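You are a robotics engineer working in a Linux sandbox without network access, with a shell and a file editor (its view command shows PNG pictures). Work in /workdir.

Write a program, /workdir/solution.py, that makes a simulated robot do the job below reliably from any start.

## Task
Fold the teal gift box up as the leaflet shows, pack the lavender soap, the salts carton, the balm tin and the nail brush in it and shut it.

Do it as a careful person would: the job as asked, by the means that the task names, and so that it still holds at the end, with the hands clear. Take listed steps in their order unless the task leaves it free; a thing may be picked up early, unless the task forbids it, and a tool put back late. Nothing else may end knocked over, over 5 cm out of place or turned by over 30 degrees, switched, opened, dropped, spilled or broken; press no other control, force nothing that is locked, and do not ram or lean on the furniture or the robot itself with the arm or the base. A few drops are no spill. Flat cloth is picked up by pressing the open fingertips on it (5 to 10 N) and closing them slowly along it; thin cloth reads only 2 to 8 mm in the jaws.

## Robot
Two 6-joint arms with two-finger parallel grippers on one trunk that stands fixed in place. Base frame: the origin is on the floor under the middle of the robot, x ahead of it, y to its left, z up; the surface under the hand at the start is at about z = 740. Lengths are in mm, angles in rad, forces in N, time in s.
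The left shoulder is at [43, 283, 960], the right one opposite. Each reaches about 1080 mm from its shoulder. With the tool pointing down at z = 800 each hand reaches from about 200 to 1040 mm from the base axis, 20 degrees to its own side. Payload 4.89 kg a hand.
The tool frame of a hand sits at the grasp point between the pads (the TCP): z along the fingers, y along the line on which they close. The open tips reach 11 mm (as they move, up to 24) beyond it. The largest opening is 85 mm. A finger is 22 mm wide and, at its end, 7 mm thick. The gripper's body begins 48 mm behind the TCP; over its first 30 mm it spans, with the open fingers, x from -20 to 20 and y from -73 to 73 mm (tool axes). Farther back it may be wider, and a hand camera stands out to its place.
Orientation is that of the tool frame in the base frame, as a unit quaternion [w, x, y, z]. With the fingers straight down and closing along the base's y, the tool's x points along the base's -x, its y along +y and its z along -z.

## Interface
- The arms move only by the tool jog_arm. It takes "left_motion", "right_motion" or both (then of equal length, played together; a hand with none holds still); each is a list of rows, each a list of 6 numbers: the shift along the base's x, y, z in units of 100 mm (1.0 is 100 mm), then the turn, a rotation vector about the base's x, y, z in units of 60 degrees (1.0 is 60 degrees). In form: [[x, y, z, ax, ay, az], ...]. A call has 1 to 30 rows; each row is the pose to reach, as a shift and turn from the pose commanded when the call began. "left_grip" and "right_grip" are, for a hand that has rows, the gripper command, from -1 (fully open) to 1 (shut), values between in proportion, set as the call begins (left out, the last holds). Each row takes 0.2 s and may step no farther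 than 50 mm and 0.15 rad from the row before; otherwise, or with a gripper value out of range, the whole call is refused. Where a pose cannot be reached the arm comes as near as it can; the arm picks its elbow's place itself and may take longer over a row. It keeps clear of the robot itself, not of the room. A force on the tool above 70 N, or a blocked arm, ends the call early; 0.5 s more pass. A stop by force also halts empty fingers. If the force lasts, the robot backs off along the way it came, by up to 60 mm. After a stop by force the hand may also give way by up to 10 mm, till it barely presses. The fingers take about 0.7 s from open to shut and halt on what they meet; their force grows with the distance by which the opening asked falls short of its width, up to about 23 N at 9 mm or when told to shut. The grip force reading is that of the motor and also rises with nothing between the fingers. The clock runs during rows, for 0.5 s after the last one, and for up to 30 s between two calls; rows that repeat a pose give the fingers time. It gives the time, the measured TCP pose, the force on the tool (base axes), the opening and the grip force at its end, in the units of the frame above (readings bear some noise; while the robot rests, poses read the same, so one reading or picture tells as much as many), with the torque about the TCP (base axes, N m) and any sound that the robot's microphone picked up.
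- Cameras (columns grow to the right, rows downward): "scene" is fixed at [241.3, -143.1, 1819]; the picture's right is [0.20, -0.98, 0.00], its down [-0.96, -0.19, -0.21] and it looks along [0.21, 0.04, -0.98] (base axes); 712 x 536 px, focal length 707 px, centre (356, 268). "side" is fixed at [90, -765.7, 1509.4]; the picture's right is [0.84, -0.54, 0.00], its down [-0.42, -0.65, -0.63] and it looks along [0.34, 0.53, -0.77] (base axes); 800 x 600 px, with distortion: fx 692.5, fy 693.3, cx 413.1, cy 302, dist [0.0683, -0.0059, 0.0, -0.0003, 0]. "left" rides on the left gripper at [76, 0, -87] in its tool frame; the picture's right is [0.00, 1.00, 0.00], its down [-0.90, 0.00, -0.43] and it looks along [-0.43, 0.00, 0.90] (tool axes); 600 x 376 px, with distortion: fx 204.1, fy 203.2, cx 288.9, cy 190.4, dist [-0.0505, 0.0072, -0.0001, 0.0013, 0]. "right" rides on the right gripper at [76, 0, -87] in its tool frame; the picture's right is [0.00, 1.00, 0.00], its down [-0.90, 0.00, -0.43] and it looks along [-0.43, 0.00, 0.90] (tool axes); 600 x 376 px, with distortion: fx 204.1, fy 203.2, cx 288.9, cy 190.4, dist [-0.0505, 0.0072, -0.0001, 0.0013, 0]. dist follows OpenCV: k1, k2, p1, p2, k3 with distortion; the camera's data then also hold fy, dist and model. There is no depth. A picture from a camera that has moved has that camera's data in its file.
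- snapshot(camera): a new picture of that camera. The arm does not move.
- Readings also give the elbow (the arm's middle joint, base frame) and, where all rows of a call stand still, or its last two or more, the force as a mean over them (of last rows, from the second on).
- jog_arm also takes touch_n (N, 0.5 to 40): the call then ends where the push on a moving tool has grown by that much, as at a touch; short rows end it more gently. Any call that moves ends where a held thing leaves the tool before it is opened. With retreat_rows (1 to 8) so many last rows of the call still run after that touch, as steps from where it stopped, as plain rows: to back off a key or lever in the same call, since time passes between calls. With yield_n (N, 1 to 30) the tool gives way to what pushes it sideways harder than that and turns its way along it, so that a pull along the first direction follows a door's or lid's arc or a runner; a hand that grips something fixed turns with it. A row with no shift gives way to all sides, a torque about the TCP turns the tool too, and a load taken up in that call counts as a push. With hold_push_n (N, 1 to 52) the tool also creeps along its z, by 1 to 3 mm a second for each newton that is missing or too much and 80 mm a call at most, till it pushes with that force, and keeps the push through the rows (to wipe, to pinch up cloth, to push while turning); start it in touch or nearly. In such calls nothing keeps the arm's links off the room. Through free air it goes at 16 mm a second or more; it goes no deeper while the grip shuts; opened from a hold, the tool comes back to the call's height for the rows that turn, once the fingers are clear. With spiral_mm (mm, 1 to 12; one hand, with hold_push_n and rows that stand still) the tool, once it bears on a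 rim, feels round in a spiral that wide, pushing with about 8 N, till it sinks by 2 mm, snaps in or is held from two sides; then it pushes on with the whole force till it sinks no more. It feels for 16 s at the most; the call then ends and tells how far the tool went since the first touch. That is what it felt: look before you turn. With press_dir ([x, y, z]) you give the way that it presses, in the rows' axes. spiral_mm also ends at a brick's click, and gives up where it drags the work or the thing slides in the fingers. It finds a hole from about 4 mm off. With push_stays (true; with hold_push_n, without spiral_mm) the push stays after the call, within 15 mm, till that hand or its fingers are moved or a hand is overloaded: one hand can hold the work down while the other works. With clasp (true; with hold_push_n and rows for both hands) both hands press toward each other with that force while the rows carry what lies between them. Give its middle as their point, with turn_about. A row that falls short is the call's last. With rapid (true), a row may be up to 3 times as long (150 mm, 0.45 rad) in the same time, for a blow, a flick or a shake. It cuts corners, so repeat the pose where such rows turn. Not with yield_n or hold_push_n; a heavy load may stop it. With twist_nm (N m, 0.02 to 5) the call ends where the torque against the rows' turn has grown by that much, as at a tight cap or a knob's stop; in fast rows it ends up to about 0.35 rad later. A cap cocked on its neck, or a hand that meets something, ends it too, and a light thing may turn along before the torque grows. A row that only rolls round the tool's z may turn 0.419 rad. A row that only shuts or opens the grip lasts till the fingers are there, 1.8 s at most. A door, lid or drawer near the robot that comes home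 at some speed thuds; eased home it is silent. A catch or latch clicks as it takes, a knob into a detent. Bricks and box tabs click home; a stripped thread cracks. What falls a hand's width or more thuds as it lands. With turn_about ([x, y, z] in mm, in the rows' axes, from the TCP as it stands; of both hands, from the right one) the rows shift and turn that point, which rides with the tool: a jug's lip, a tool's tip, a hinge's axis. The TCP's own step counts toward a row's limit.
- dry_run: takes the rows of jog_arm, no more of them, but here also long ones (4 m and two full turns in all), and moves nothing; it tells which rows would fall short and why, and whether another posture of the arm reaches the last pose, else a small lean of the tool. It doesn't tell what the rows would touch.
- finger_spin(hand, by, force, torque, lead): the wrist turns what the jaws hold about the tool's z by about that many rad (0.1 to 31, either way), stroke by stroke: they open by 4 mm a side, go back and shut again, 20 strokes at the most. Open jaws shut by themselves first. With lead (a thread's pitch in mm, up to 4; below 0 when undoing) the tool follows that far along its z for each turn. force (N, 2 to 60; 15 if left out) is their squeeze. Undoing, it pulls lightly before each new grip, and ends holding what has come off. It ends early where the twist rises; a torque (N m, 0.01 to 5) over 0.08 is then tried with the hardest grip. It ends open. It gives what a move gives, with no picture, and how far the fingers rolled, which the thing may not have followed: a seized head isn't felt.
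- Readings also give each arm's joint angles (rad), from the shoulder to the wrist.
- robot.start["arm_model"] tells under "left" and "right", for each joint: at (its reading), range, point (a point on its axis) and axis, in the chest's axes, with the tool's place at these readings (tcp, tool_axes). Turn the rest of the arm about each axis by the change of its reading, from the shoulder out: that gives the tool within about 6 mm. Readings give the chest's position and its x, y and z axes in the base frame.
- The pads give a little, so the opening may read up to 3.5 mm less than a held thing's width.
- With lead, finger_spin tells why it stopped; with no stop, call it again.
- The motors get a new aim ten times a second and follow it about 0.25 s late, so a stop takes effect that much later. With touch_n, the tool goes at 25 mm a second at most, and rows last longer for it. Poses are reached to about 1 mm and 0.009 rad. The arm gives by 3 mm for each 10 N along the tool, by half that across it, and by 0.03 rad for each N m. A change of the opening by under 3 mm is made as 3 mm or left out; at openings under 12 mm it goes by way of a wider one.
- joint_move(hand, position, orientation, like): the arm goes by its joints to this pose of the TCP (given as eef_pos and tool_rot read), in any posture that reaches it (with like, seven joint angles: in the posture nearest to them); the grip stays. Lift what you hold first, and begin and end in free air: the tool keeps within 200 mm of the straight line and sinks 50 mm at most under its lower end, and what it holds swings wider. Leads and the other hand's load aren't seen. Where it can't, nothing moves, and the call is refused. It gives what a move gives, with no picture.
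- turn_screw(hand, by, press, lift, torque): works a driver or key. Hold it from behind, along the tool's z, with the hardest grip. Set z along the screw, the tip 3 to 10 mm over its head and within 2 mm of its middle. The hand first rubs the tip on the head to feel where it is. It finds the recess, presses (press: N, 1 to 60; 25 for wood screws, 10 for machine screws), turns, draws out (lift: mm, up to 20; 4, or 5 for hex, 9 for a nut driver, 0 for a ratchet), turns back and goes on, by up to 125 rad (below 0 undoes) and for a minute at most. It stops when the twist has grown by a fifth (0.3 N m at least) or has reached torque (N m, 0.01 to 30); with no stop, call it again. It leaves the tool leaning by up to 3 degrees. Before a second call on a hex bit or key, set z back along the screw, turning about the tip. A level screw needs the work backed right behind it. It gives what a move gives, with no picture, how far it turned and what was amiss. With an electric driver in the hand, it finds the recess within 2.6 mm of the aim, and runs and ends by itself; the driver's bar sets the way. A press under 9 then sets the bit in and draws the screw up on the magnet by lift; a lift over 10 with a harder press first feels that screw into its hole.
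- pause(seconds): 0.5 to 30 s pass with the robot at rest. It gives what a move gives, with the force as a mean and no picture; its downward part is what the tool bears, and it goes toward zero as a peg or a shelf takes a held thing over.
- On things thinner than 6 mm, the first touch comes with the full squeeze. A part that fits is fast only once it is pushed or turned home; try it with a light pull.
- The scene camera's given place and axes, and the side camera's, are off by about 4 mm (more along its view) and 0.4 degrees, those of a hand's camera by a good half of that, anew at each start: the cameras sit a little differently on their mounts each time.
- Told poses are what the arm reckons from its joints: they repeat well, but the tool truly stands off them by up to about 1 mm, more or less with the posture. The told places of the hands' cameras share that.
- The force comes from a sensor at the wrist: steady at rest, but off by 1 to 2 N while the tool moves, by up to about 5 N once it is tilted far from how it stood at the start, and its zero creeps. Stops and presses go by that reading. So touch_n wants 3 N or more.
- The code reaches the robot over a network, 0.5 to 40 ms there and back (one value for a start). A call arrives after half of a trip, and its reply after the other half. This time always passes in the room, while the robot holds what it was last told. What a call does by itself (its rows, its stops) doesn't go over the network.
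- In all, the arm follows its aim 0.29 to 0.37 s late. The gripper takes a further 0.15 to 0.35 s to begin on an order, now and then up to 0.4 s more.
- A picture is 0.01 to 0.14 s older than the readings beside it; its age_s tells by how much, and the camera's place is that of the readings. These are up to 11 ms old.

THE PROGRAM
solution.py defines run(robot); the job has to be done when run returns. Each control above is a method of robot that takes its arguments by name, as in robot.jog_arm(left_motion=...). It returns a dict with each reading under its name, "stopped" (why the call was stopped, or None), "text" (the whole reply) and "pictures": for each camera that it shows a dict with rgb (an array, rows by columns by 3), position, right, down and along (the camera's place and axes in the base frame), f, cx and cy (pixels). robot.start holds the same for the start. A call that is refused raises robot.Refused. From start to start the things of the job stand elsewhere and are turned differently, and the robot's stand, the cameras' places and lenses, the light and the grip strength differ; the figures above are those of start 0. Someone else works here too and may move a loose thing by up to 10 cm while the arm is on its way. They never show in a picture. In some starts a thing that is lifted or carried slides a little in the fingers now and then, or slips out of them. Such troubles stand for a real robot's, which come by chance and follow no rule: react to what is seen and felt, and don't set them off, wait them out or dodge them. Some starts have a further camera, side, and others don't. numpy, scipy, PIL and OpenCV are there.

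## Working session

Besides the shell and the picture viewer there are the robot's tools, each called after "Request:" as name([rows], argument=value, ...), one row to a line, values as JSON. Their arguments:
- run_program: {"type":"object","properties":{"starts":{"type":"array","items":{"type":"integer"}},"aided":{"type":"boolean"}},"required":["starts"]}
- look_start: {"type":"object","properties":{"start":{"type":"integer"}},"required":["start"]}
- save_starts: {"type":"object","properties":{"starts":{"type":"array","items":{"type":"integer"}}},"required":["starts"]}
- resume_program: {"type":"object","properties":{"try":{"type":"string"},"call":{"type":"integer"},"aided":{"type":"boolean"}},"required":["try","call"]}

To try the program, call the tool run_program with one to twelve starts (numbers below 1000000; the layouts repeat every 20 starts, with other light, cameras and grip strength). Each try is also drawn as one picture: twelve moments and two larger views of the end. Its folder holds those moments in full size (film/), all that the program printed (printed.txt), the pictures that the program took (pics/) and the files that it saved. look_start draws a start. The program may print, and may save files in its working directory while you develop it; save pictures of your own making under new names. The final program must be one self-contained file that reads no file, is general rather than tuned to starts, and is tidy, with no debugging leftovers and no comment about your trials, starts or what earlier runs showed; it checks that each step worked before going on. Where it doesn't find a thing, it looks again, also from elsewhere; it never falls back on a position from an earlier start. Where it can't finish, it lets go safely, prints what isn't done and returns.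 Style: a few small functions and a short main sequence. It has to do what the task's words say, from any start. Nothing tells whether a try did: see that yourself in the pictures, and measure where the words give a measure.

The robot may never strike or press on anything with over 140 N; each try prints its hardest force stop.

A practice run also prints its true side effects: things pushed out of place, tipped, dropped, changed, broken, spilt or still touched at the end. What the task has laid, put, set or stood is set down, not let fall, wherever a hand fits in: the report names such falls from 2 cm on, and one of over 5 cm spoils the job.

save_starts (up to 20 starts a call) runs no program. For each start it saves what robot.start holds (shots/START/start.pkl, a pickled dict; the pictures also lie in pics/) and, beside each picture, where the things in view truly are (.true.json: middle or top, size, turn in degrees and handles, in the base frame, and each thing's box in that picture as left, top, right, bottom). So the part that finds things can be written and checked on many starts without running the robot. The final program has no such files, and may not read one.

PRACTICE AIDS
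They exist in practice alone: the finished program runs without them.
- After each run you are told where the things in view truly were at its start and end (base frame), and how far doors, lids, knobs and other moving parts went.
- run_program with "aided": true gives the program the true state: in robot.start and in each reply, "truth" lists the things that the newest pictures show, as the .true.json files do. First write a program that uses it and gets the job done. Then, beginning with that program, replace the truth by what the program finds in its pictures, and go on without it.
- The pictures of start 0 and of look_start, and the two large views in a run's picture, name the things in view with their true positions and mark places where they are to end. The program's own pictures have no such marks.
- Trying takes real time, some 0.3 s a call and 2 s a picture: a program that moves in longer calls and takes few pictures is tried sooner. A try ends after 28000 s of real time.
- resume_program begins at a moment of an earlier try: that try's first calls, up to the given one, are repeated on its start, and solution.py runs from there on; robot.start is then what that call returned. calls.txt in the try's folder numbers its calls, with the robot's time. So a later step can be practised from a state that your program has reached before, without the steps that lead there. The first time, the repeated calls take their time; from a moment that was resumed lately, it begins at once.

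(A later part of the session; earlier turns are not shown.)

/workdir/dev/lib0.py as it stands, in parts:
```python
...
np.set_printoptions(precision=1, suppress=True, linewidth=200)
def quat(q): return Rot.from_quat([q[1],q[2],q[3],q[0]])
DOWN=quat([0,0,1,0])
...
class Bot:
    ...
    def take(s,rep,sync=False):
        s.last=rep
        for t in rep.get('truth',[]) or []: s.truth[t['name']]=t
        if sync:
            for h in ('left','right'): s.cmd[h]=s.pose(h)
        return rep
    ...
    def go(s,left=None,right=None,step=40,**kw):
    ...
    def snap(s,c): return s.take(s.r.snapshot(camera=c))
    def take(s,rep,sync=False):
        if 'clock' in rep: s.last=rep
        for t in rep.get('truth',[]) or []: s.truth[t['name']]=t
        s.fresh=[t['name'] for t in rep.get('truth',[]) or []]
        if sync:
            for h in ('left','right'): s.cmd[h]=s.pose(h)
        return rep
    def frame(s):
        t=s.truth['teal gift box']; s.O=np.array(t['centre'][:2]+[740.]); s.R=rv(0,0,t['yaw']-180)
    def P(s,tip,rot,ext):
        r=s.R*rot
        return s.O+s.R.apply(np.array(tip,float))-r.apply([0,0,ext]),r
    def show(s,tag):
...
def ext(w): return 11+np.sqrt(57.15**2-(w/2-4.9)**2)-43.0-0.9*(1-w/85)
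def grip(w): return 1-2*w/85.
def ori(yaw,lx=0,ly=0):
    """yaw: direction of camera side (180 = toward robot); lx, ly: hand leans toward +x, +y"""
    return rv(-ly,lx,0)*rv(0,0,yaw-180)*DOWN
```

Request:
run_program(starts=[5], aided=true)

```text
start 5: the program ran to its end; ended at 51 s after 31 calls; force stops 0; side effects: guest box is still touched; picture: runs/003_start5/film.png
truly, at the start (base frame, mm): teal gift box middle [526.0, -197.0, 741.0], turned -170.0 degrees; lavender soap middle [622.0, 38.0, 750.0], turned -101.0 degrees; teal gift box inside top [526.0, -199.0, 743.0], turned -170.0 degrees; salts carton middle [510.0, 58.0, 750.0], turned 57.0 degrees; balm tin middle [464.0, 150.0, 749.0], turned -43.0 degrees; nail brush middle [601.0, 198.0, 750.0], turned 112.0 degrees; boat leaflet middle [801.0, -490.0, 873.0], turned 90.0 degrees; teal gift box left lid wing middle [659.0, -389.0, 741.0], turned to 0.0 degrees (shut 90.0, open 0.0); teal gift box left back ear middle [650.0, -283.0, 741.0], turned to 0.0 degrees (shut 90.0, open 0.0); teal gift box lid middle [563.0, -403.0, 741.0], turned to 0.0 degrees (shut 90.0, open 0.0); teal gift box lid flap middle [580.0, -499.0, 741.0], turned to 0.0 degrees (shut 90.0, open 0.0); teal gift box back wall middle [545.0, -303.0, 741.0], turned to -0.0 degrees (shut 90.0, open 0.0); teal gift box left side middle [631.0, -178.0, 741.0], turned to -0.0 degrees (shut 90.0, open 0.0); teal gift box right lid wing middle [468.0, -424.0, 741.0], turned to 0.0 degrees (shut 90.0, open 0.0); teal gift box inner wall middle [496.0, -35.0, 741.0], turned to -0.0 degrees (shut 90.0, open 0.0); gift box leaflet middle [815.0, -43.0, 873.0], turned -89.0 degrees
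truly, at the end (base frame, mm): teal gift box middle [527.0, -201.0, 741.0], turned -170.0 degrees; lavender soap middle [622.0, 38.0, 750.0], turned -101.0 degrees; teal gift box inside top [527.0, -202.0, 743.0], turned -170.0 degrees; salts carton middle [510.0, 58.0, 750.0], turned 57.0 degrees; balm tin middle [464.0, 150.0, 749.0], turned -43.0 degrees; nail brush middle [601.0, 198.0, 750.0], turned 112.0 degrees; teal gift box front wall middle [508.0, -95.0, 742.0], turned to 0.0 degrees (shut 90.0, open 0.0); teal gift box left side middle [632.0, -182.0, 742.0], turned to 0.5 degrees (shut 90.0, open 0.0); teal gift box wall top middle [503.0, -67.0, 742.0], turned to -0.0 degrees (shut 90.0, open 0.0); teal gift box left back ear middle [651.0, -287.0, 742.0], turned to 0.0 degrees (shut 90.0, open 0.0); teal gift box inner wall middle [498.0, -39.0, 742.0], turned to -0.0 degrees (shut 90.0, open 0.0); teal gift box right side middle [421.0, -219.0, 742.0], turned to 0.0 degrees (shut 90.0, open 0.0); teal gift box left front ear middle [614.0, -76.0, 742.0], turned to 0.0 degrees (shut 90.0, open 0.0); teal gift box right front ear middle [403.0, -113.0, 742.0], turned to 0.0 degrees (shut 90.0, open 0.0); teal gift box back wall middle [545.0, -306.0, 741.0], turned to 0.0 degrees (shut 90.0, open 0.0); teal gift box right back ear middle [440.0, -324.0, 742.0], turned to 0.0 degrees (shut 90.0, open 0.0)
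truly, parts that move: teal gift box left lid wing turns from 90 (shut) to 0 (open) degrees: 0 at the start, 0 to 0 on the way, 0 at the end; teal gift box left back ear turns from 90 (shut) to 0 (open) degrees: 0 at the start, 0 to 0 on the way, 0 at the end; teal gift box lid turns from 90 (shut) to 0 (open) degrees: 0 at the start, 0 to 0 on the way, 0 at the end; teal gift box lid flap turns from 90 (shut) to 0 (open) degrees: 0 at the start, 0 to 0 on the way, 0 at the end; teal gift box back wall turns from 90 (shut) to 0 (open) degrees: -0 at the start, -0 to -0 on the way, 0 at the end; teal gift box left side turns from 90 (shut) to 0 (open) degrees: -0 at the start, -0 to 1.4 on the way, 0.5 at the end; teal gift box right lid wing turns from 90 (shut) to 0 (open) degrees: 0 at the start, 0 to 0 on the way, 0 at the end; teal gift box inner wall turns from 90 (shut) to 0 (open) degrees: -0 at the start, -0 to -0 on the way, -0 at the end
 on the row's line, as far along as the tool got"]
[arc0] t=15.6 l:[ 0.3 37.9  7.4] F[-2.1  4.2 19.7] w71.2 r:[143.3 -30.5   0.9] F[0.9 0.4 0.8] w0.0 box[-0.5 -3.   1. ] -170 0 
[arc5] t=16.5 l:[ 0.4 37.9  7.4] F[-1.9  3.9 19.6] w71.2 r:[143.3 -30.2   4.3] F[ 1.   0.1 -0.5] w0.0 box[-0.5 -3.   1. ] -170 0 ls=1
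[arc10] t=17.5 l:[ 0.4 37.9  7.4] F[-1.9  4.  19.9] w71.2 r:[141.3 -29.9   9.2] F[-0.2  0.6  0.4] w0.0 box[-0.5 -3.   1. ] -170 0 
[arc20] t=18.7 l:[ 0.4 37.9  7.4] F[-1.7  4.  19.4] w71.2 r:[139.7 -30.7  17.9] F[-0.2  0.7  0.2] w0.0 box[-0.5 -3.   1. ] -170 0 
[arc30] t=19.9 l:[ 0.4 37.9  7.4] F[-1.8  3.6 19.3] w71.2 r:[135.7 -30.8  26.3] F[0.  0.1 0. ] w0.0 box[-0.5 -3.   1. ] -170 0 
[arc45] t=21.5 l:[ 0.3 37.8  7.4] F[-2.   3.6 19.6] w71.2 r:[127.8 -30.6  36.7] F[0.3 0.6 0.2] w0.0 box[-0.5 -3.   1. ] -170 0 
[x110] t=22.9 l:[ 0.3 37.8  7.4] F[-1.6  3.6 19.7] w71.2 r:[110.1 -30.9  35.7] F[0.1 0.5 0.1] w0.0 box[ 0.5 -3.1  1. ] -170 0 
[x100] t=23.9 l:[ 0.3 37.8  7.4] F[-1.4  3.3 19.4] w71.2 r:[100.2 -29.9  35.4] F[0.4 0.5 0.2] w0.0 box[ 0.5 -3.1  1. ] -170 0 
[x93] t=24.9 l:[ 0.3 37.8  7.4] F[-1.6  3.5 19.7] w71.2 r:[ 93.1 -30.5  35.1] F[-0.1  0.6  0.5] w0.0 box[ 0.5 -3.1  1. ] -170 0 
[rel] t=26.7 l:[ 0.3 37.6  7.4] F[-2.   3.5 19.8] w71.2 r:[135.5 -30.5  34.8] F[0.  0.7 0.3] w0.0 box[ 0.5 -3.1  1. ] -170 0 
[x80] t=28.7 l:[ 0.3 37.6  7.4] F[-1.6  3.2 19.4] w71.2 r:[ 80.6 -30.1  35.4] F[0.  0.7 0.3] w0.0 box[ 0.3 -4.1  1. ] -170 0 
[rel] t=30.5 l:[ 0.3 37.6  7.4] F[-2.1  3.1 19.9] w71.2 r:[135.6 -30.1  35.6] F[-0.5  0.3  0.1] w0.0 box[ 0.3 -4.1  1. ] -170 0 
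[x65] t=32.9 l:[ 0.4 37.5  7.4] F[-1.4  3.  19.4] w71.2 r:[ 65.2 -30.7  35.8] F[-0.2  0.3  0.2] w0.0 box[ 0.3 -4.1  1. ] -170 0 
[rel] t=35.1 l:[ 0.3 37.5  7.4] F[-2.1  3.  19.6] w71.2 r:[135.3 -30.2  35.4] F[-0.6  0.7  0.3] w0.0 box[ 0.3 -4.1  1. ] -170 0 
[x50] t=37.9 l:[ 0.4 37.5  7.3] F[-1.4  2.8 19.4] w70.8 r:[ 50.5 -30.7  35.9] F[-0.1  0.4  0.5] w0.0 box[ 0.3 -4.1  1. ] -170 0 
[rel] t=40.2 l:[ 0.4 37.4  7.3] F[-1.7  2.7 19.6] w70.8 r:[135.6 -30.2  35.5] F[-0.2  1.1  0.3] w0.0 box[ 0.3 -4.1  1. ] -170 0 
[wait] t=43.8 l:[ 0.4 37.4  7.3] F[-1.7  2.3 19.3] w70.8 r:[135.5 -30.5  35.6] F[-0.5  0.8  0.4] w0.0 box[ 0.3 -4.1  1. ] -170 0 
[wait] t=47.2 l:[ 0.4 37.3  7.3] F[-1.5  2.2 19.3] w70.8 r:[135.5 -30.5  35.6] F[-0.2  1.   0.4] w0.0 box[ 0.3 -4.1  1. ] -170 0 
[wait] t=50.8 l:[ 0.5 37.3  7.4] F[-1.4  2.2 19.2] w70.8 r:[135.5 -30.5  35.6] F[-0.3  0.9  0.5] w0.0 box[ 0.3 -4.1  1. ] -170 0
```

```bash
cd /workdir; cat $(ls -d runs/* | tail -1)/printed.txt
```

```text
[over] t=3.3 l:[ -0.3  45.4 149.7] F[-0.2 -1.4  0.9] w70.5 r:[140.1 -29.5 150.2] F[0.  0.  0.3] w0.0 box[0. 0. 1.] -170 0 
[near] t=4.7 l:[ 0.1 44.9 15.1] F[-0.2 -1.5  1. ] w70.5 r:[140.3 -29.6  10. ] F[-0.3  0.1  1.1] w0.0 box[0. 0. 1.] -170 0 
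[hold] t=7.5 l:[ 0.6 38.6  7.2] F[-1.5  5.2 18.6] w70.8 r:[140.  -29.5   9.9] F[-0.   0.3  0.4] w0.0 box[ 0.5 -3.1  1. ] -170 0 
STOP stopped in row 13 (right hand): the force on the tool changed by as much as was asked; the commanded pose now lies on the row's line, as far along as the tool got
[table] t=11.3 l:[ 0.6 38.4  7.2] F[-1.7  5.  18.3] w70.8 r:[149.5 -29.4   0.6] F[-0.3  0.8  0.2] w0.0 box[ 0.5 -3.1  1. ] -170 0 
    ["stopped in row 13 (right hand): the force on the tool changed by as much as was asked; the commanded pose now lies on the row's line, as far along as the tool got"]
[up] t=12.1 l:[ 0.6 38.4  7.2] F[-1.6  4.8 18.5] w70.8 r:[150.4 -30.    0.9] F[-0.3  1.   0.4] w0.0 box[ 0.5 -3.1  1. ] -170 0 
STOP stopped in row 10 (right hand): the force on the tool changed by as much as was asked; the commanded pose now lies on the row's line, as far along as the tool got
[edge] t=14.7 l:[ 0.3 37.9  7.4] F[-2.   4.1 19.7] w71.2 r:[143.3 -29.7   1.9] F[-0.1  0.2  0.4] w0.0 box[-0.5 -3.   1. ] -170 0 
    ["stopped in row 10 (right hand): the force on the tool changed by as much as was asked; the commanded pose now lies on the row's line, as far along as the tool got"]
[arc0] t=15.6 l:[ 0.3 37.9  7.4] F[-2.1  4.2 19.7] w71.2 r:[143.3 -30.5   0.9] F[0.9 0.4 0.8] w0.0 box[-0.5 -3.   1. ] -170 0 
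[arc5] t=16.5 l:[ 0.4 37.9  7.4] F[-1.9  3.9 19.6] w71.2 r:[143.3 -30.2   4.3] F[ 1.   0.1 -0.5] w0.0 box[-0.5 -3.   1. ] -170 0 ls=1
[arc10] t=17.5 l:[ 0.4 37.9  7.4] F[-1.9  4.  19.9] w71.2 r:[141.3 -29.9   9.2] F[-0.2  0.6  0.4] w0.0 box[-0.5 -3.   1. ] -170 0 
[arc20] t=18.7 l:[ 0.4 37.9  7.4] F[-1.7  4.  19.4] w71.2 r:[139.7 -30.7  17.9] F[-0.2  0.7  0.2] w0.0 box[-0.5 -3.   1. ] -170 0 
[arc30] t=19.9 l:[ 0.4 37.9  7.4] F[-1.8  3.6 19.3] w71.2 r:[135.7 -30.8  26.3] F[0.  0.1 0. ] w0.0 box[-0.5 -3.   1. ] -170 0 
[arc45] t=21.5 l:[ 0.3 37.8  7.4] F[-2.   3.6 19.6] w71.2 r:[127.8 -30.6  36.7] F[0.3 0.6 0.2] w0.0 box[-0.5 -3.   1. ] -170 0 
[x110] t=22.9 l:[ 0.3 37.8  7.4] F[-1.6  3.6 19.7] w71.2 r:[110.1 -30.9  35.7] F[0.1 0.5 0.1] w0.0 box[ 0.5 -3.1  1. ] -170 0 
[x100] t=23.9 l:[ 0.3 37.8  7.4] F[-1.4  3.3 19.4] w71.2 r:[100.2 -29.9  35.4] F[0.4 0.5 0.2] w0.0 box[ 0.5 -3.1  1. ] -170 0 
[x93] t=24.9 l:[ 0.3 37.8  7.4] F[-1.6  3.5 19.7] w71.2 r:[ 93.1 -30.5  35.1] F[-0.1  0.6  0.5] w0.0 box[ 0.5 -3.1  1. ] -170 0 
[rel] t=26.7 l:[ 0.3 37.6  7.4] F[-2.   3.5 19.8] w71.2 r:[135.5 -30.5  34.8] F[0.  0.7 0.3] w0.0 box[ 0.5 -3.1  1. ] -170 0 
[x80] t=28.7 l:[ 0.3 37.6  7.4] F[-1.6  3.2 19.4] w71.2 r:[ 80.6 -30.1  35.4] F[0.  0.7 0.3] w0.0 box[ 0.3 -4.1  1. ] -170 0 
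[rel] t=30.5 l:[ 0.3 37.6  7.4] F[-2.1  3.1 19.9] w71.2 r:[135.6 -30.1  35.6] F[-0.5  0.3  0.1] w0.0 box[ 0.3 -4.1  1. ] -170 0 
[x65] t=32.9 l:[ 0.4 37.5  7.4] F[-1.4  3.  19.4] w71.2 r:[ 65.2 -30.7  35.8] F[-0.2  0.3  0.2] w0.0 box[ 0.3 -4.1  1. ] -170 0 
[rel] t=35.1 l:[ 0.3 37.5  7.4] F[-2.1  3.  19.6] w71.2 r:[135.3 -30.2  35.4] F[-0.6  0.7  0.3] w0.0 box[ 0.3 -4.1  1. ] -170 0 
[x50] t=37.9 l:[ 0.4 37.5  7.3] F[-1.4  2.8 19.4] w70.8 r:[ 50.5 -30.7  35.9] F[-0.1  0.4  0.5] w0.0 box[ 0.3 -4.1  1. ] -170 0 
[rel] t=40.2 l:[ 0.4 37.4  7.3] F[-1.7  2.7 19.6] w70.8 r:[135.6 -30.2  35.5] F[-0.2  1.1  0.3] w0.0 box[ 0.3 -4.1  1. ] -170 0 
[wait] t=43.8 l:[ 0.4 37.4  7.3] F[-1.7  2.3 19.3] w70.8 r:[135.5 -30.5  35.6] F[-0.5  0.8  0.4] w0.0 box[ 0.3 -4.1  1. ] -170 0 
[wait] t=47.2 l:[ 0.4 37.3  7.3] F[-1.5  2.2 19.3] w70.8 r:[135.5 -30.5  35.6] F[-0.2  1.   0.4] w0.0 box[ 0.3 -4.1  1. ] -170 0 
[wait] t=50.8 l:[ 0.5 37.3  7.4] F[-1.4  2.2 19.2] w70.8 r:[135.5 -30.5  35.6] F[-0.3  0.9  0.5] w0.0 box[ 0.3 -4.1  1. ] -170 0 
```

```bash
cd /workdir; sed -i "s|o=f\"\[{tag}\] t={s.last\['clock'\]}\"|o=f\"[{tag}] t={s.last['clock']} rt={time.time()-T0:.0f}\"|; s|^def quat|T0=time.time()\ndef quat|" dev/lib0.py; cat > dev/e2.py <<'EOF'
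def run(robot):
    b=Bot(robot); b.frame()
    print(time.strftime('%H:%M:%S'))
    oL=ori(270,0,20); eL=ext(70)
    oR=ori(180,0,-10); eR=ext(0)
    b.go(left=[b.P((0,40,150),oL,eL),b.P((0,40,12),oL,eL)],right=[b.P((150,-30,150),oR,eR),b.P((150,-30,10),oR,eR)],left_grip=grip(70),right_grip=1); b.show('over')
    b.go(left=b.P((0,40,1),oL,eL),right=b.P((150,-30,1.5),oR,eR),step=4); b.show('near')
    x=141.;z=1.5
    def arc(a): return b.P((x-51*(1-np.cos(np.radians(a))),-30,z+51*np.sin(np.radians(a))),oR,eR)
    for a in (0,5,12,25,45):
        b.go(right=arc(a),step=5); b.show(f'arc{a}')
    b.snap('scene')
    for xx in (110,93): 
        b.go(right=b.P((xx,-30,36),oR,eR),step=10); b.show(f'x{xx}')
    b.go(right=b.P((135,-30,36),oR,eR),step=20); b.show('rel')
    for xx in (75,55):
        b.go(right=b.P((xx,-30,36),oR,eR),step=20); b.show(f'x{xx}')
        b.go(right=b.P((135,-30,36),oR,eR),step=20); b.show('rel')
    b.take(robot.pause(seconds=3)); b.show('wait')
    print(time.strftime('%H:%M:%S'))
EOF
cat dev/lib0.py dev/e2.py > solution.py
```

```text
(no output)
```

Request:
run_program(starts=[5,18,12], aided=true)

```text
start 5: the program ran to its end; ended at 24 s after 16 calls; force stops 0; side effects: guest box is still touched; picture: runs/004_start5/film.png
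truly, at the start (base frame, mm): teal gift box middle [526.0, -197.0, 741.0], turned -170.0 degrees; lavender soap middle [622.0, 38.0, 750.0], turned -101.0 degrees; teal gift box inside top [526.0, -199.0, 743.0], turned -170.0 degrees; salts carton middle [510.0, 58.0, 750.0], turned 57.0 degrees; balm tin middle [464.0, 150.0, 749.0], turned -43.0 degrees; nail brush middle [601.0, 198.0, 750.0], turned 112.0 degrees; boat leaflet middle [801.0, -490.0, 873.0], turned 90.0 degrees; teal gift box left lid wing middle [659.0, -389.0, 741.0], turned to 0.0 degrees (shut 90.0, open 0.0); teal gift box left back ear middle [650.0, -283.0, 741.0], turned to 0.0 degrees (shut 90.0, open 0.0); teal gift box lid middle [563.0, -403.0, 741.0], turned to 0.0 degrees (shut 90.0, open 0.0); teal gift box lid flap middle [580.0, -499.0, 741.0], turned to 0.0 degrees (shut 90.0, open 0.0); teal gift box back wall middle [545.0, -303.0, 741.0], turned to -0.0 degrees (shut 90.0, open 0.0); teal gift box left side middle [631.0, -178.0, 741.0], turned to -0.0 degrees (shut 90.0, open 0.0); teal gift box right lid wing middle [468.0, -424.0, 741.0], turned to 0.0 degrees (shut 90.0, open 0.0); teal gift box inner wall middle [496.0, -35.0, 741.0], turned to -0.0 degrees (shut 90.0, open 0.0); gift box leaflet middle [815.0, -43.0, 873.0], turned -89.0 degrees
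truly, at the end (base frame, mm): teal gift box middle [525.0, -198.0, 741.0], turned -170.0 degrees; lavender soap middle [622.0, 38.0, 750.0], turned -101.0 degrees; teal gift box inside top [525.0, -199.0, 743.0], turned -170.0 degrees; salts carton middle [510.0, 58.0, 750.0], turned 57.0 degrees; balm tin middle [464.0, 150.0, 749.0], turned -43.0 degrees; nail brush middle [601.0, 198.0, 750.0], turned 112.0 degrees; teal gift box front wall middle [507.0, -92.0, 742.0], turned to 0.0 degrees (shut 90.0, open 0.0); teal gift box left side middle [631.0, -179.0, 742.0], turned to 0.3 degrees (shut 90.0, open 0.0); teal gift box wall top middle [502.0, -64.0, 742.0], turned to -0.0 degrees (shut 90.0, open 0.0); teal gift box left back ear middle [649.0, -284.0, 742.0], turned to 0.0 degrees (shut 90.0, open 0.0); teal gift box inner wall middle [497.0, -36.0, 742.0], turned to -0.0 degrees (shut 90.0, open 0.0); teal gift box right side middle [420.0, -216.0, 742.0], turned to 0.0 degrees (shut 90.0, open 0.0); teal gift box left front ear middle [612.0, -73.0, 742.0], turned to 0.0 degrees (shut 90.0, open 0.0); teal gift box right front ear middle [401.0, -110.0, 742.0], turned to 0.0 degrees (shut 90.0, open 0.0); teal gift box back wall middle [544.0, -303.0, 741.0], turned to 0.0 degrees (shut 90.0, open 0.0); teal gift box right back ear middle [438.0, -321.0, 742.0], turned to 0.0 degrees (shut 90.0, open 0.0)
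truly, parts that move: teal gift box left lid wing turns from 90 (shut) to 0 (open) degrees: 0 at the start, 0 to 0 on the way, 0 at the end; teal gift box left back ear turns from 90 (shut) to 0 (open) degrees: 0 at the start, 0 to 0 on the way, 0 at the end; teal gift box lid turns from 90 (shut) to 0 (open) degrees: 0 at the start, 0 to 0 on the way, 0 at the end; teal gift box lid flap turns from 90 (shut) to 0 (open) degrees: 0 at the start, 0 to 0 on the way, 0 at the end; teal gift box back wall turns from 90 (shut) to 0 (open) degrees: -0 at the start, -0 to -0 on the way, 0 at the end; teal gift box left side turns from 90 (shut) to 0 (open) degrees: -0 at the start, -0 to 2.5 on the way, 0.3 at the end; teal gift box right lid wing turns from 90 (shut) to 0 (open) degrees: 0 at the start, 0 to 0 on the way, 0 at the end; teal gift box inner wall turns from 90 (shut) to 0 (open) degrees: -0 at the start, -0 to -0 on the way, -0 at the end
06:37:19
[over] t=4.1 rt=14 l:[-0.1 40.5 11.8] F[-0.2 -1.2  0.8] w70.5 r:[150.  -29.3  10.1] F[-0.6  0.9  0.6] w0.0 box[0. 0. 1.] -170 0 
[near] t=6.2 rt=25 l:[ 0.3 40.3  6.7] F[-0.8  0.5 11.6] w70.5 r:[150.1 -29.7   1.5] F[-0.4  0.7  0.9] w0.0 box[0. 0. 1.] -170 0 
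[arc0] t=7.2 rt=34 l:[ 0.1 40.2  6.6] F[-1.1  0.2 11.7] w70.5 r:[142.6 -29.9   1.9] F[4.  0.2 0.3] w0.0 box[-1.2 -0.8  1. ] -170 0 
[arc5] t=8.0 rt=40 l:[ 0.1 40.2  6.7] F[-1.   0.3 11.7] w70.5 r:[142.4 -30.3   5.4] F[ 3.   0.6 -0.6] w0.0 box[-1.2 -0.8  1. ] -170 0 ls=2
[arc12] t=9.0 rt=46 l:[ 0.1 40.1  6.7] F[-1.1  0.4 11.8] w70.5 r:[139.8 -30.1  12.2] F[-0.8  0.3  0.1] w0.0 box[-1.2 -0.8  1. ] -170 0 
[arc25] t=10.2 rt=53 l:[ 0.1 40.1  6.7] F[-0.7 -0.2 11.4] w70.5 r:[136.4 -29.4  23.2] F[-0.3  0.5  0.3] w0.0 box[-1.2 -0.8  1. ] -170 0 
[arc45] t=11.6 rt=61 l:[ 0.1 40.1  6.7] F[-0.7  0.1 11.5] w70.5 r:[125.9 -29.5  37.9] F[ 0.1  0.5 -0.2] w0.0 box[-1.2 -0.8  1. ] -170 0 
[x110] t=12.6 rt=68 l:[ 0.1 40.1  6.7] F[-1.   0.2 11.7] w70.5 r:[110.4 -29.3  35.9] F[0.1 0.4 0.5] w0.0 box[-1.2 -0.8  1. ] -170 0 
[x93] t=13.6 rt=73 l:[ 0.1 40.1  6.7] F[-0.8  0.2 11.5] w70.5 r:[ 93.  -30.1  36.2] F[-0.2  0.5  0.6] w0.0 box[-1.2 -0.8  1. ] -170 0 
[rel] t=14.8 rt=80 l:[ 0.1 40.1  6.7] F[-1.5 -0.1 11.9] w70.5 r:[135.  -29.9  35.7] F[-0.4  0.3  0.3] w0.0 box[-1.2 -0.8  1. ] -170 0 
[x75] t=16.2 rt=88 l:[ 0.1 40.1  6.7] F[-0.4  0.4 11.6] w70.5 r:[ 76.  -29.9  36.2] F[ 0.1  0.5 -0.2] w0.0 box[-1.2 -0.8  1. ] -170 0 
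[rel] t=17.6 rt=96 l:[ 0.1 40.1  6.7] F[-1.6 -0.1 12.1] w70.5 r:[135.7 -30.   36.2] F[-0.5  0.7  0.2] w0.0 box[-1.2 -0.8  1. ] -170 0 
[x55] t=19.2 rt=105 l:[ 0.1 40.1  6.7] F[-0.4  0.4 11.6] w70.5 r:[ 55.1 -29.8  36.4] F[-0.4  0.5  0. ] w0.0 box[-1.2 -0.8  1. ] -170 0 
[rel] t=20.8 rt=114 l:[ 0.1 40.1  6.7] F[-1.3 -0.3 11.7] w70.5 r:[135.4 -29.4  35.8] F[0.  0.6 0.2] w0.0 box[-1.2 -0.8  1. ] -170 0 
[wait] t=24.3 rt=132 l:[ 0.2 40.1  6.7] F[-0.9 -0.  11.8] w70.5 r:[135.2 -29.6  35.9] F[-0.   0.5  0.1] w0.0 box[-1.2 -0.8  1. ] -170 0 
06:39:31

start 18: the program ran to its end; ended at 24 s after 16 calls; force stops 0; side effects: guest box is still touched; picture: runs/004_start18/film.png
truly, at the start (base frame, mm): teal gift box middle [526.0, -126.0, 741.0], turned 174.0 degrees; lavender soap middle [650.0, 294.0, 750.0], turned 175.0 degrees; teal gift box inside top [526.0, -128.0, 743.0], turned 174.0 degrees; salts carton middle [641.0, 148.0, 750.0], turned 62.0 degrees; balm tin middle [658.0, 66.0, 749.0], turned -179.0 degrees; nail brush middle [534.0, 141.0, 750.0], turned 47.0 degrees; teal gift box back wall middle [515.0, -233.0, 741.0], turned to -0.0 degrees (shut 90.0, open 0.0); teal gift box left side middle [633.0, -138.0, 741.0], turned to -0.0 degrees (shut 90.0, open 0.0); teal gift box left back ear middle [621.0, -244.0, 741.0], turned to 0.0 degrees (shut 90.0, open 0.0); teal gift box right side middle [420.0, -115.0, 741.0], turned to -0.0 degrees (shut 90.0, open 0.0); teal gift box right back ear middle [409.0, -221.0, 741.0], turned to 0.0 degrees (shut 90.0, open 0.0); teal gift box front wall middle [538.0, -20.0, 741.0], turned to -0.0 degrees (shut 90.0, open 0.0); teal gift box lid middle [504.0, -334.0, 741.0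], turned to 0.0 degrees (shut 90.0, open 0.0); teal gift box left front ear middle [644.0, -31.0, 741.0], turned to -0.0 degrees (shut 90.0, open 0.0); teal gift box wall top middle [541.0, 9.0, 741.0], turned to -0.0 degrees (shut 90.0, open 0.0); teal gift box right front ear middle [431.0, -8.0, 741.0], turned to -0.0 degrees (shut 90.0, open 0.0)
truly, at the end (base frame, mm): teal gift box middle [526.0, -126.0, 741.0], turned 174.0 degrees; lavender soap middle [650.0, 294.0, 750.0], turned 175.0 degrees; teal gift box inside top [526.0, -128.0, 743.0], turned 174.0 degrees; salts carton middle [641.0, 148.0, 750.0], turned 62.0 degrees; balm tin middle [658.0, 66.0, 749.0], turned -179.0 degrees; nail brush middle [534.0, 141.0, 750.0], turned 47.0 degrees; teal gift box front wall middle [538.0, -20.0, 742.0], turned to 0.0 degrees (shut 90.0, open 0.0); teal gift box left side middle [632.0, -138.0, 742.0], turned to 0.5 degrees (shut 90.0, open 0.0); teal gift box wall top middle [541.0, 9.0, 742.0], turned to -0.0 degrees (shut 90.0, open 0.0); teal gift box left back ear middle [621.0, -244.0, 742.0], turned to 0.0 degrees (shut 90.0, open 0.0); teal gift box right side middle [419.0, -115.0, 742.0], turned to 0.0 degrees (shut 90.0, open 0.0); teal gift box inner wall middle [544.0, 37.0, 742.0], turned to -0.0 degrees (shut 90.0, open 0.0); teal gift box right front ear middle [431.0, -8.0, 742.0], turned to 0.0 degrees (shut 90.0, open 0.0); teal gift box left front ear middle [644.0, -31.0, 742.0], turned to -0.0 degrees (shut 90.0, open 0.0); teal gift box back wall middle [514.0, -233.0, 741.0], turned to 0.0 degrees (shut 90.0, open 0.0); teal gift box right back ear middle [408.0, -221.0, 742.0], turned to 0.0 degrees (shut 90.0, open 0.0)
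truly, parts that move: teal gift box back wall turns from 90 (shut) to 0 (open) degrees: -0 at the start, -0 to -0 on the way, 0 at the end; teal gift box left side turns from 90 (shut) to 0 (open) degrees: -0 at the start, -0 to 2.9 on the way, 0.5 at the end; teal gift box left back ear turns from 90 (shut) to 0 (open) degrees: 0 at the start, 0 to 0 on the way, 0 at the end; teal gift box right side turns from 90 (shut) to 0 (open) degrees: -0 at the start, -0 to -0 on the way, 0 at the end; teal gift box right back ear turns from 90 (shut) to 0 (open) degrees: 0 at the start, 0 to 0 on the way, 0 at the end; teal gift box front wall turns from 90 (shut) to 0 (open) degrees: -0 at the start, -0 to -0 on the way, 0 at the end; teal gift box lid turns from 90 (shut) to 0 (open) degrees: 0 at the start, 0 to 0 on the way, 0 at the end; teal gift box left front ear turns from 90 (shut) to 0 (open) degrees: -0 at the start, -0 to -0 on the way, -0 at the end
06:37:19
[over] t=3.8 rt=12 l:[-0.4 40.  12.3] F[-0.3 -0.1  1.4] w70.5 r:[150.2 -29.7   9.8] F[ 0.5 -0.6  0.4] w0.0 box[0. 0. 1.] 174 0 
[near] t=5.0 rt=19 l:[ 0.  40.3  6.2] F[-2.  -2.2 12. ] w72.1 r:[150.  -29.9   1.9] F[ 0.2 -0.5  0.6] w0.0 box[0. 0. 1.] 174 0 
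[arc0] t=6.1 rt=27 l:[ 0.1 40.4  6.2] F[-2.2 -1.9 12. ] w72.1 r:[143.2 -29.8   2.1] F[ 4.9 -1.2  0.1] w0.0 box[0. 0. 1.] 174 0 
[arc5] t=7.0 rt=34 l:[ 0.1 40.5  6.1] F[-3.2  0.9 12.7] w72.4 r:[142.2 -29.7   6.1] F[ 4.3 -0.6 -0.5] w0.0 box[0. 0. 1.] 174 0 ls=3
[arc12] t=8.8 rt=45 l:[ 0.1 40.5  6.1] F[-3.7  0.8 13.3] w72.1 r:[140.  -29.6  11.8] F[ 0.4 -0.5 -0.2] w0.0 box[0. 0. 1.] 174 0 
[arc25] t=10.1 rt=52 l:[ 0.2 40.5  6.1] F[-3.6  0.8 13.5] w72.1 r:[136.3 -29.9  23.3] F[ 0.2 -0.6 -0.2] w0.0 box[0. 0. 1.] 174 0 
[arc45] t=11.6 rt=60 l:[ 0.2 40.5  6.1] F[-3.3  1.1 13.3] w72.1 r:[126.3 -29.2  38. ] F[ 0.5 -0.2  0.4] w0.0 box[0. 0. 1.] 174 0 
[x110] t=12.7 rt=67 l:[ 0.2 40.5  6.1] F[-3.6  0.7 13.2] w72.1 r:[110.  -30.   36.4] F[ 0.5 -0.5  0.6] w0.0 box[0. 0. 1.] 174 0 
[x93] t=13.8 rt=73 l:[ 0.2 40.5  6.1] F[-3.5  0.6 13.1] w72.1 r:[ 93.2 -29.8  35.8] F[ 0.7 -0.2  0.6] w0.0 box[0. 0. 1.] 174 0 
[rel] t=15.1 rt=81 l:[ 0.2 40.5  6.1] F[-3.6  0.9 13.6] w72.1 r:[134.8 -30.1  36.7] F[-0.2 -0.2  0.7] w0.0 box[0. 0. 1.] 174 0 
[x75] t=16.4 rt=88 l:[ 0.2 40.5  6.1] F[-3.7  1.1 13.3] w72.1 r:[ 74.9 -29.5  36.2] F[ 0.4 -0.2  0.2] w0.0 box[0. 0. 1.] 174 0 
[rel] t=17.7 rt=95 l:[ 0.2 40.5  6.1] F[-3.7  0.5 12.9] w72.1 r:[135.1 -29.6  36.3] F[-0.1 -0.4  0.3] w0.0 box[0. 0. 1.] 174 0 
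[x55] t=19.2 rt=104 l:[ 0.2 40.5  6.1] F[-3.3  1.1 13.4] w72.1 r:[ 55.3 -30.1  36. ] F[ 0.9 -0.5  0.3] w0.0 box[0. 0. 1.] 174 0 
[rel] t=20.7 rt=112 l:[ 0.3 40.5  6.1] F[-3.5  0.6 13.4] w72.1 r:[135.  -29.4  35.5] F[-0.  -0.5  0.6] w0.0 box[0. 0. 1.] 174 0 
[wait] t=24.2 rt=130 l:[ 0.3 40.5  6.1] F[-3.5  0.6 13. ] w72.1 r:[134.9 -29.4  35.5] F[ 0.  -0.4  0.6] w0.0 box[0. 0. 1.] 174 0 
06:39:29

start 12: the program ran to its end; ended at 50 s after 20 calls; force stops 1, the hardest at 84 N; side effects: guest box is still touched; picture: runs/004_start12/film.png
truly, at the start (base frame, mm): teal gift box middle [332.0, -205.0, 741.0], turned 175.0 degrees; lavender soap middle [485.0, 184.0, 750.0], turned -102.0 degrees; teal gift box inside top [332.0, -206.0, 743.0], turned 175.0 degrees; salts carton middle [384.0, 204.0, 750.0], turned 163.0 degrees; balm tin middle [277.0, 190.0, 749.0], turned 50.0 degrees; nail brush middle [439.0, 45.0, 750.0], turned 36.0 degrees; boat leaflet middle [651.0, -440.0, 873.0], turned 90.0 degrees; teal gift box left side middle [439.0, -214.0, 741.0], turned to -0.0 degrees (shut 90.0, open 0.0); gift box leaflet middle [656.0, 26.0, 873.0], turned -90.0 degrees; teal gift box left back ear middle [430.0, -320.0, 741.0], turned to 0.0 degrees (shut 90.0, open 0.0); teal gift box left front ear middle [447.0, -106.0, 741.0], turned to -0.0 degrees (shut 90.0, open 0.0); boat hull middle [855.0, -220.0, 764.0], turned 90.0 degrees; teal gift box left lid wing middle [411.0, -424.0, 741.0], turned to 0.0 degrees (shut 90.0, open 0.0); teal gift box back wall middle [323.0, -312.0, 741.0], turned to -0.0 degrees (shut 90.0, open 0.0); boat funnel middle [905.0, 115.0, 762.0], turned 90.0 degrees; teal gift box front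 wall middle [341.0, -98.0, 741.0], turned to -0.0 degrees (shut 90.0, open 0.0)
truly, at the end (base frame, mm): teal gift box middle [330.0, -209.0, 741.0], turned 176.0 degrees; lavender soap middle [485.0, 184.0, 750.0], turned -102.0 degrees; teal gift box inside top [329.0, -211.0, 743.0], turned 176.0 degrees; salts carton middle [384.0, 204.0, 750.0], turned 163.0 degrees; nail brush middle [439.0, 45.0, 750.0], turned 36.0 degrees; teal gift box front wall middle [337.0, -102.0, 742.0], turned to 0.0 degrees (shut 90.0, open 0.0); teal gift box left side middle [436.0, -217.0, 742.0], turned to 1.3 degrees (shut 90.0, open 0.0); teal gift box wall top middle [339.0, -73.0, 742.0], turned to -0.0 degrees (shut 90.0, open 0.0); teal gift box left back ear middle [429.0, -323.0, 742.0], turned to 0.0 degrees (shut 90.0, open 0.0); teal gift box inner wall middle [341.0, -45.0, 742.0], turned to -0.0 degrees (shut 90.0, open 0.0); teal gift box left front ear middle [444.0, -109.0, 742.0], turned to 0.0 degrees (shut 90.0, open 0.0); teal gift box right side middle [223.0, -201.0, 742.0], turned to 0.0 degrees (shut 90.0, open 0.0); teal gift box right front ear middle [231.0, -94.0, 742.0], turned to 0.0 degrees (shut 90.0, open 0.0); teal gift box back wall middle [322.0, -316.0, 741.0], turned to -0.0 degrees (shut 90.0, open 0.0); teal gift box left lid wing middle [411.0, -428.0, 742.0], turned to 0.0 degrees (shut 90.0, open 0.0); teal gift box right back ear middle [215.0, -308.0, 742.0], turned to 0.0 degrees (shut 90.0, open 0.0)
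truly, parts that move: teal gift box left side turns from 90 (shut) to 0 (open) degrees: -0 at the start, -0 to 1.7 on the way, 1.3 at the end; teal gift box left back ear turns from 90 (shut) to 0 (open) degrees: 0 at the start, 0 to 0 on the way, 0 at the end; teal gift box left front ear turns from 90 (shut) to 0 (open) degrees: -0 at the start, -0 to -0 on the way, 0 at the end; teal gift box left lid wing turns from 90 (shut) to 0 (open) degrees: 0 at the start, 0 to 0 on the way, 0 at the end; teal gift box back wall turns from 90 (shut) to 0 (open) degrees: -0 at the start, -0 to -0 on the way, -0 at the end; teal gift box front wall turns from 90 (shut) to 0 (open) degrees: -0 at the start, -0 to -0 on the way, 0 at the end; teal gift box inner wall turns from 90 (shut) to 0 (open) degrees: -0 at the start, -0 to -0 on the way, -0 at the end; teal gift box wall top turns from 90 (shut) to 0 (open) degrees: -0 at the start, -0 to -0 on the way, -0 at the end
-0.3  0.1  0. ] w0.0 box[-0.6 -4.1  1. ] 176 0 
    ['stops so far: 1, the hardest at 84 N']
[arc0] t=32.1 rt=125 l:[ 1.5 42.6  6. ] F[-2.1  1.1  9.6] w71.3 r:[141.5 -29.2   0.3] F[ 1.   0.2 -0.5] w0.0 box[-2.6 -4.2  1. ] 176 0 
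    ['stops so far: 1, the hardest at 84 N']
[arc5] t=33.0 rt=131 l:[ 1.5 42.6  5.9] F[-1.9  1.2  9.7] w70.9 r:[141.7 -29.2   4.7] F[ 0.1 -0.2 -0.9] w0.0 box[-2.6 -4.2  1. ] 176 0 ls=2
    ['stops so far: 1, the hardest at 84 N']
[arc12] t=34.1 rt=137 l:[ 1.5 42.6  5.9] F[-1.6  1.   9.6] w70.9 r:[139.4 -28.7  11.1] F[-0.5 -0.1 -0.7] w0.0 box[-2.6 -4.2  1. ] 176 0 ls=1
    ['stops so far: 1, the hardest at 84 N']
[arc25] t=35.5 rt=145 l:[ 1.5 42.6  5.9] F[-1.7  1.   9.7] w70.9 r:[136.2 -29.6  21.9] F[-0.5  0.3 -0.9] w0.0 box[-2.6 -4.2  1. ] 176 0 ls=1
    ['stops so far: 1, the hardest at 84 N']
[arc45] t=36.9 rt=153 l:[ 1.5 42.6  5.9] F[-1.6  1.2  9.5] w70.9 r:[126.2 -29.2  36.9] F[-0.3  0.5 -0.7] w0.0 box[-2.6 -4.2  1. ] 176 0 ls=1
    ['stops so far: 1, the hardest at 84 N']
[x110] t=38.1 rt=160 l:[ 1.5 42.6  5.9] F[-1.6  0.9  9.5] w70.9 r:[109.7 -29.2  35.1] F[ 0.1  0.1 -0.6] w0.0 box[-2.6 -4.2  1. ] 176 0 ls=1
    ['stops so far: 1, the hardest at 84 N']
[x93] t=39.2 rt=166 l:[ 1.6 42.6  5.9] F[-2.   1.   9.8] w70.9 r:[ 93.2 -28.6  34.5] F[-0.3 -0.1 -0.7] w0.0 box[-1.6 -4.2  1. ] 176 0 ls=1
    ['stops so far: 1, the hardest at 84 N']
[rel] t=40.5 rt=172 l:[ 1.6 42.6  5.9] F[-1.9  0.8  9.5] w70.9 r:[135.2 -29.7  34.8] F[-1.2  0.1 -0.6] w0.0 box[-1.6 -4.2  1. ] 176 0 ls=1
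    ['stops so far: 1, the hardest at 84 N']
[x75] t=41.8 rt=180 l:[ 1.6 42.6  5.9] F[-1.3  0.8  9.4] w70.9 r:[ 75.2 -29.6  35.1] F[ 0.1 -0.1 -0.6] w0.0 box[-1.6 -4.2  1. ] 176 0 ls=1
    ['stops so far: 1, the hardest at 84 N']
[rel] t=43.1 rt=187 l:[ 1.6 42.6  5.9] F[-2.   1.   9.6] w70.9 r:[135.4 -29.6  35.1] F[-0.3  0.4 -0.5] w0.0 box[-1.6 -4.2  1. ] 176 0 ls=1
    ['stops so far: 1, the hardest at 84 N']
[x55] t=44.6 rt=195 l:[ 1.6 42.6  5.9] F[-1.3  1.   9.5] w70.9 r:[ 55.1 -29.2  34.9] F[-0.2  0.4 -0.4] w0.0 box[-1.6 -4.2  1. ] 176 0 ls=1
    ['stops so far: 1, the hardest at 84 N']
[rel] t=46.1 rt=203 l:[ 1.6 42.5  5.9] F[-1.6  0.7  9.6] w70.9 r:[135.2 -28.6  35.2] F[-0.4  0.2 -0.4] w0.0 box[-1.6 -4.2  1. ] 176 0 ls=1
    ['stops so far: 1, the hardest at 84 N']
[wait] t=49.6 rt=222 l:[ 1.7 42.5  5.9] F[-1.5  0.9  9.7] w70.9 r:[135.3 -28.8  35.2] F[-0.5  0.1 -0.8] w0.0 box[-1.6 -4.2  1. ] 176 0 ls=1
    ['stops so far: 1, the hardest at 84 N']
06:40:58
```

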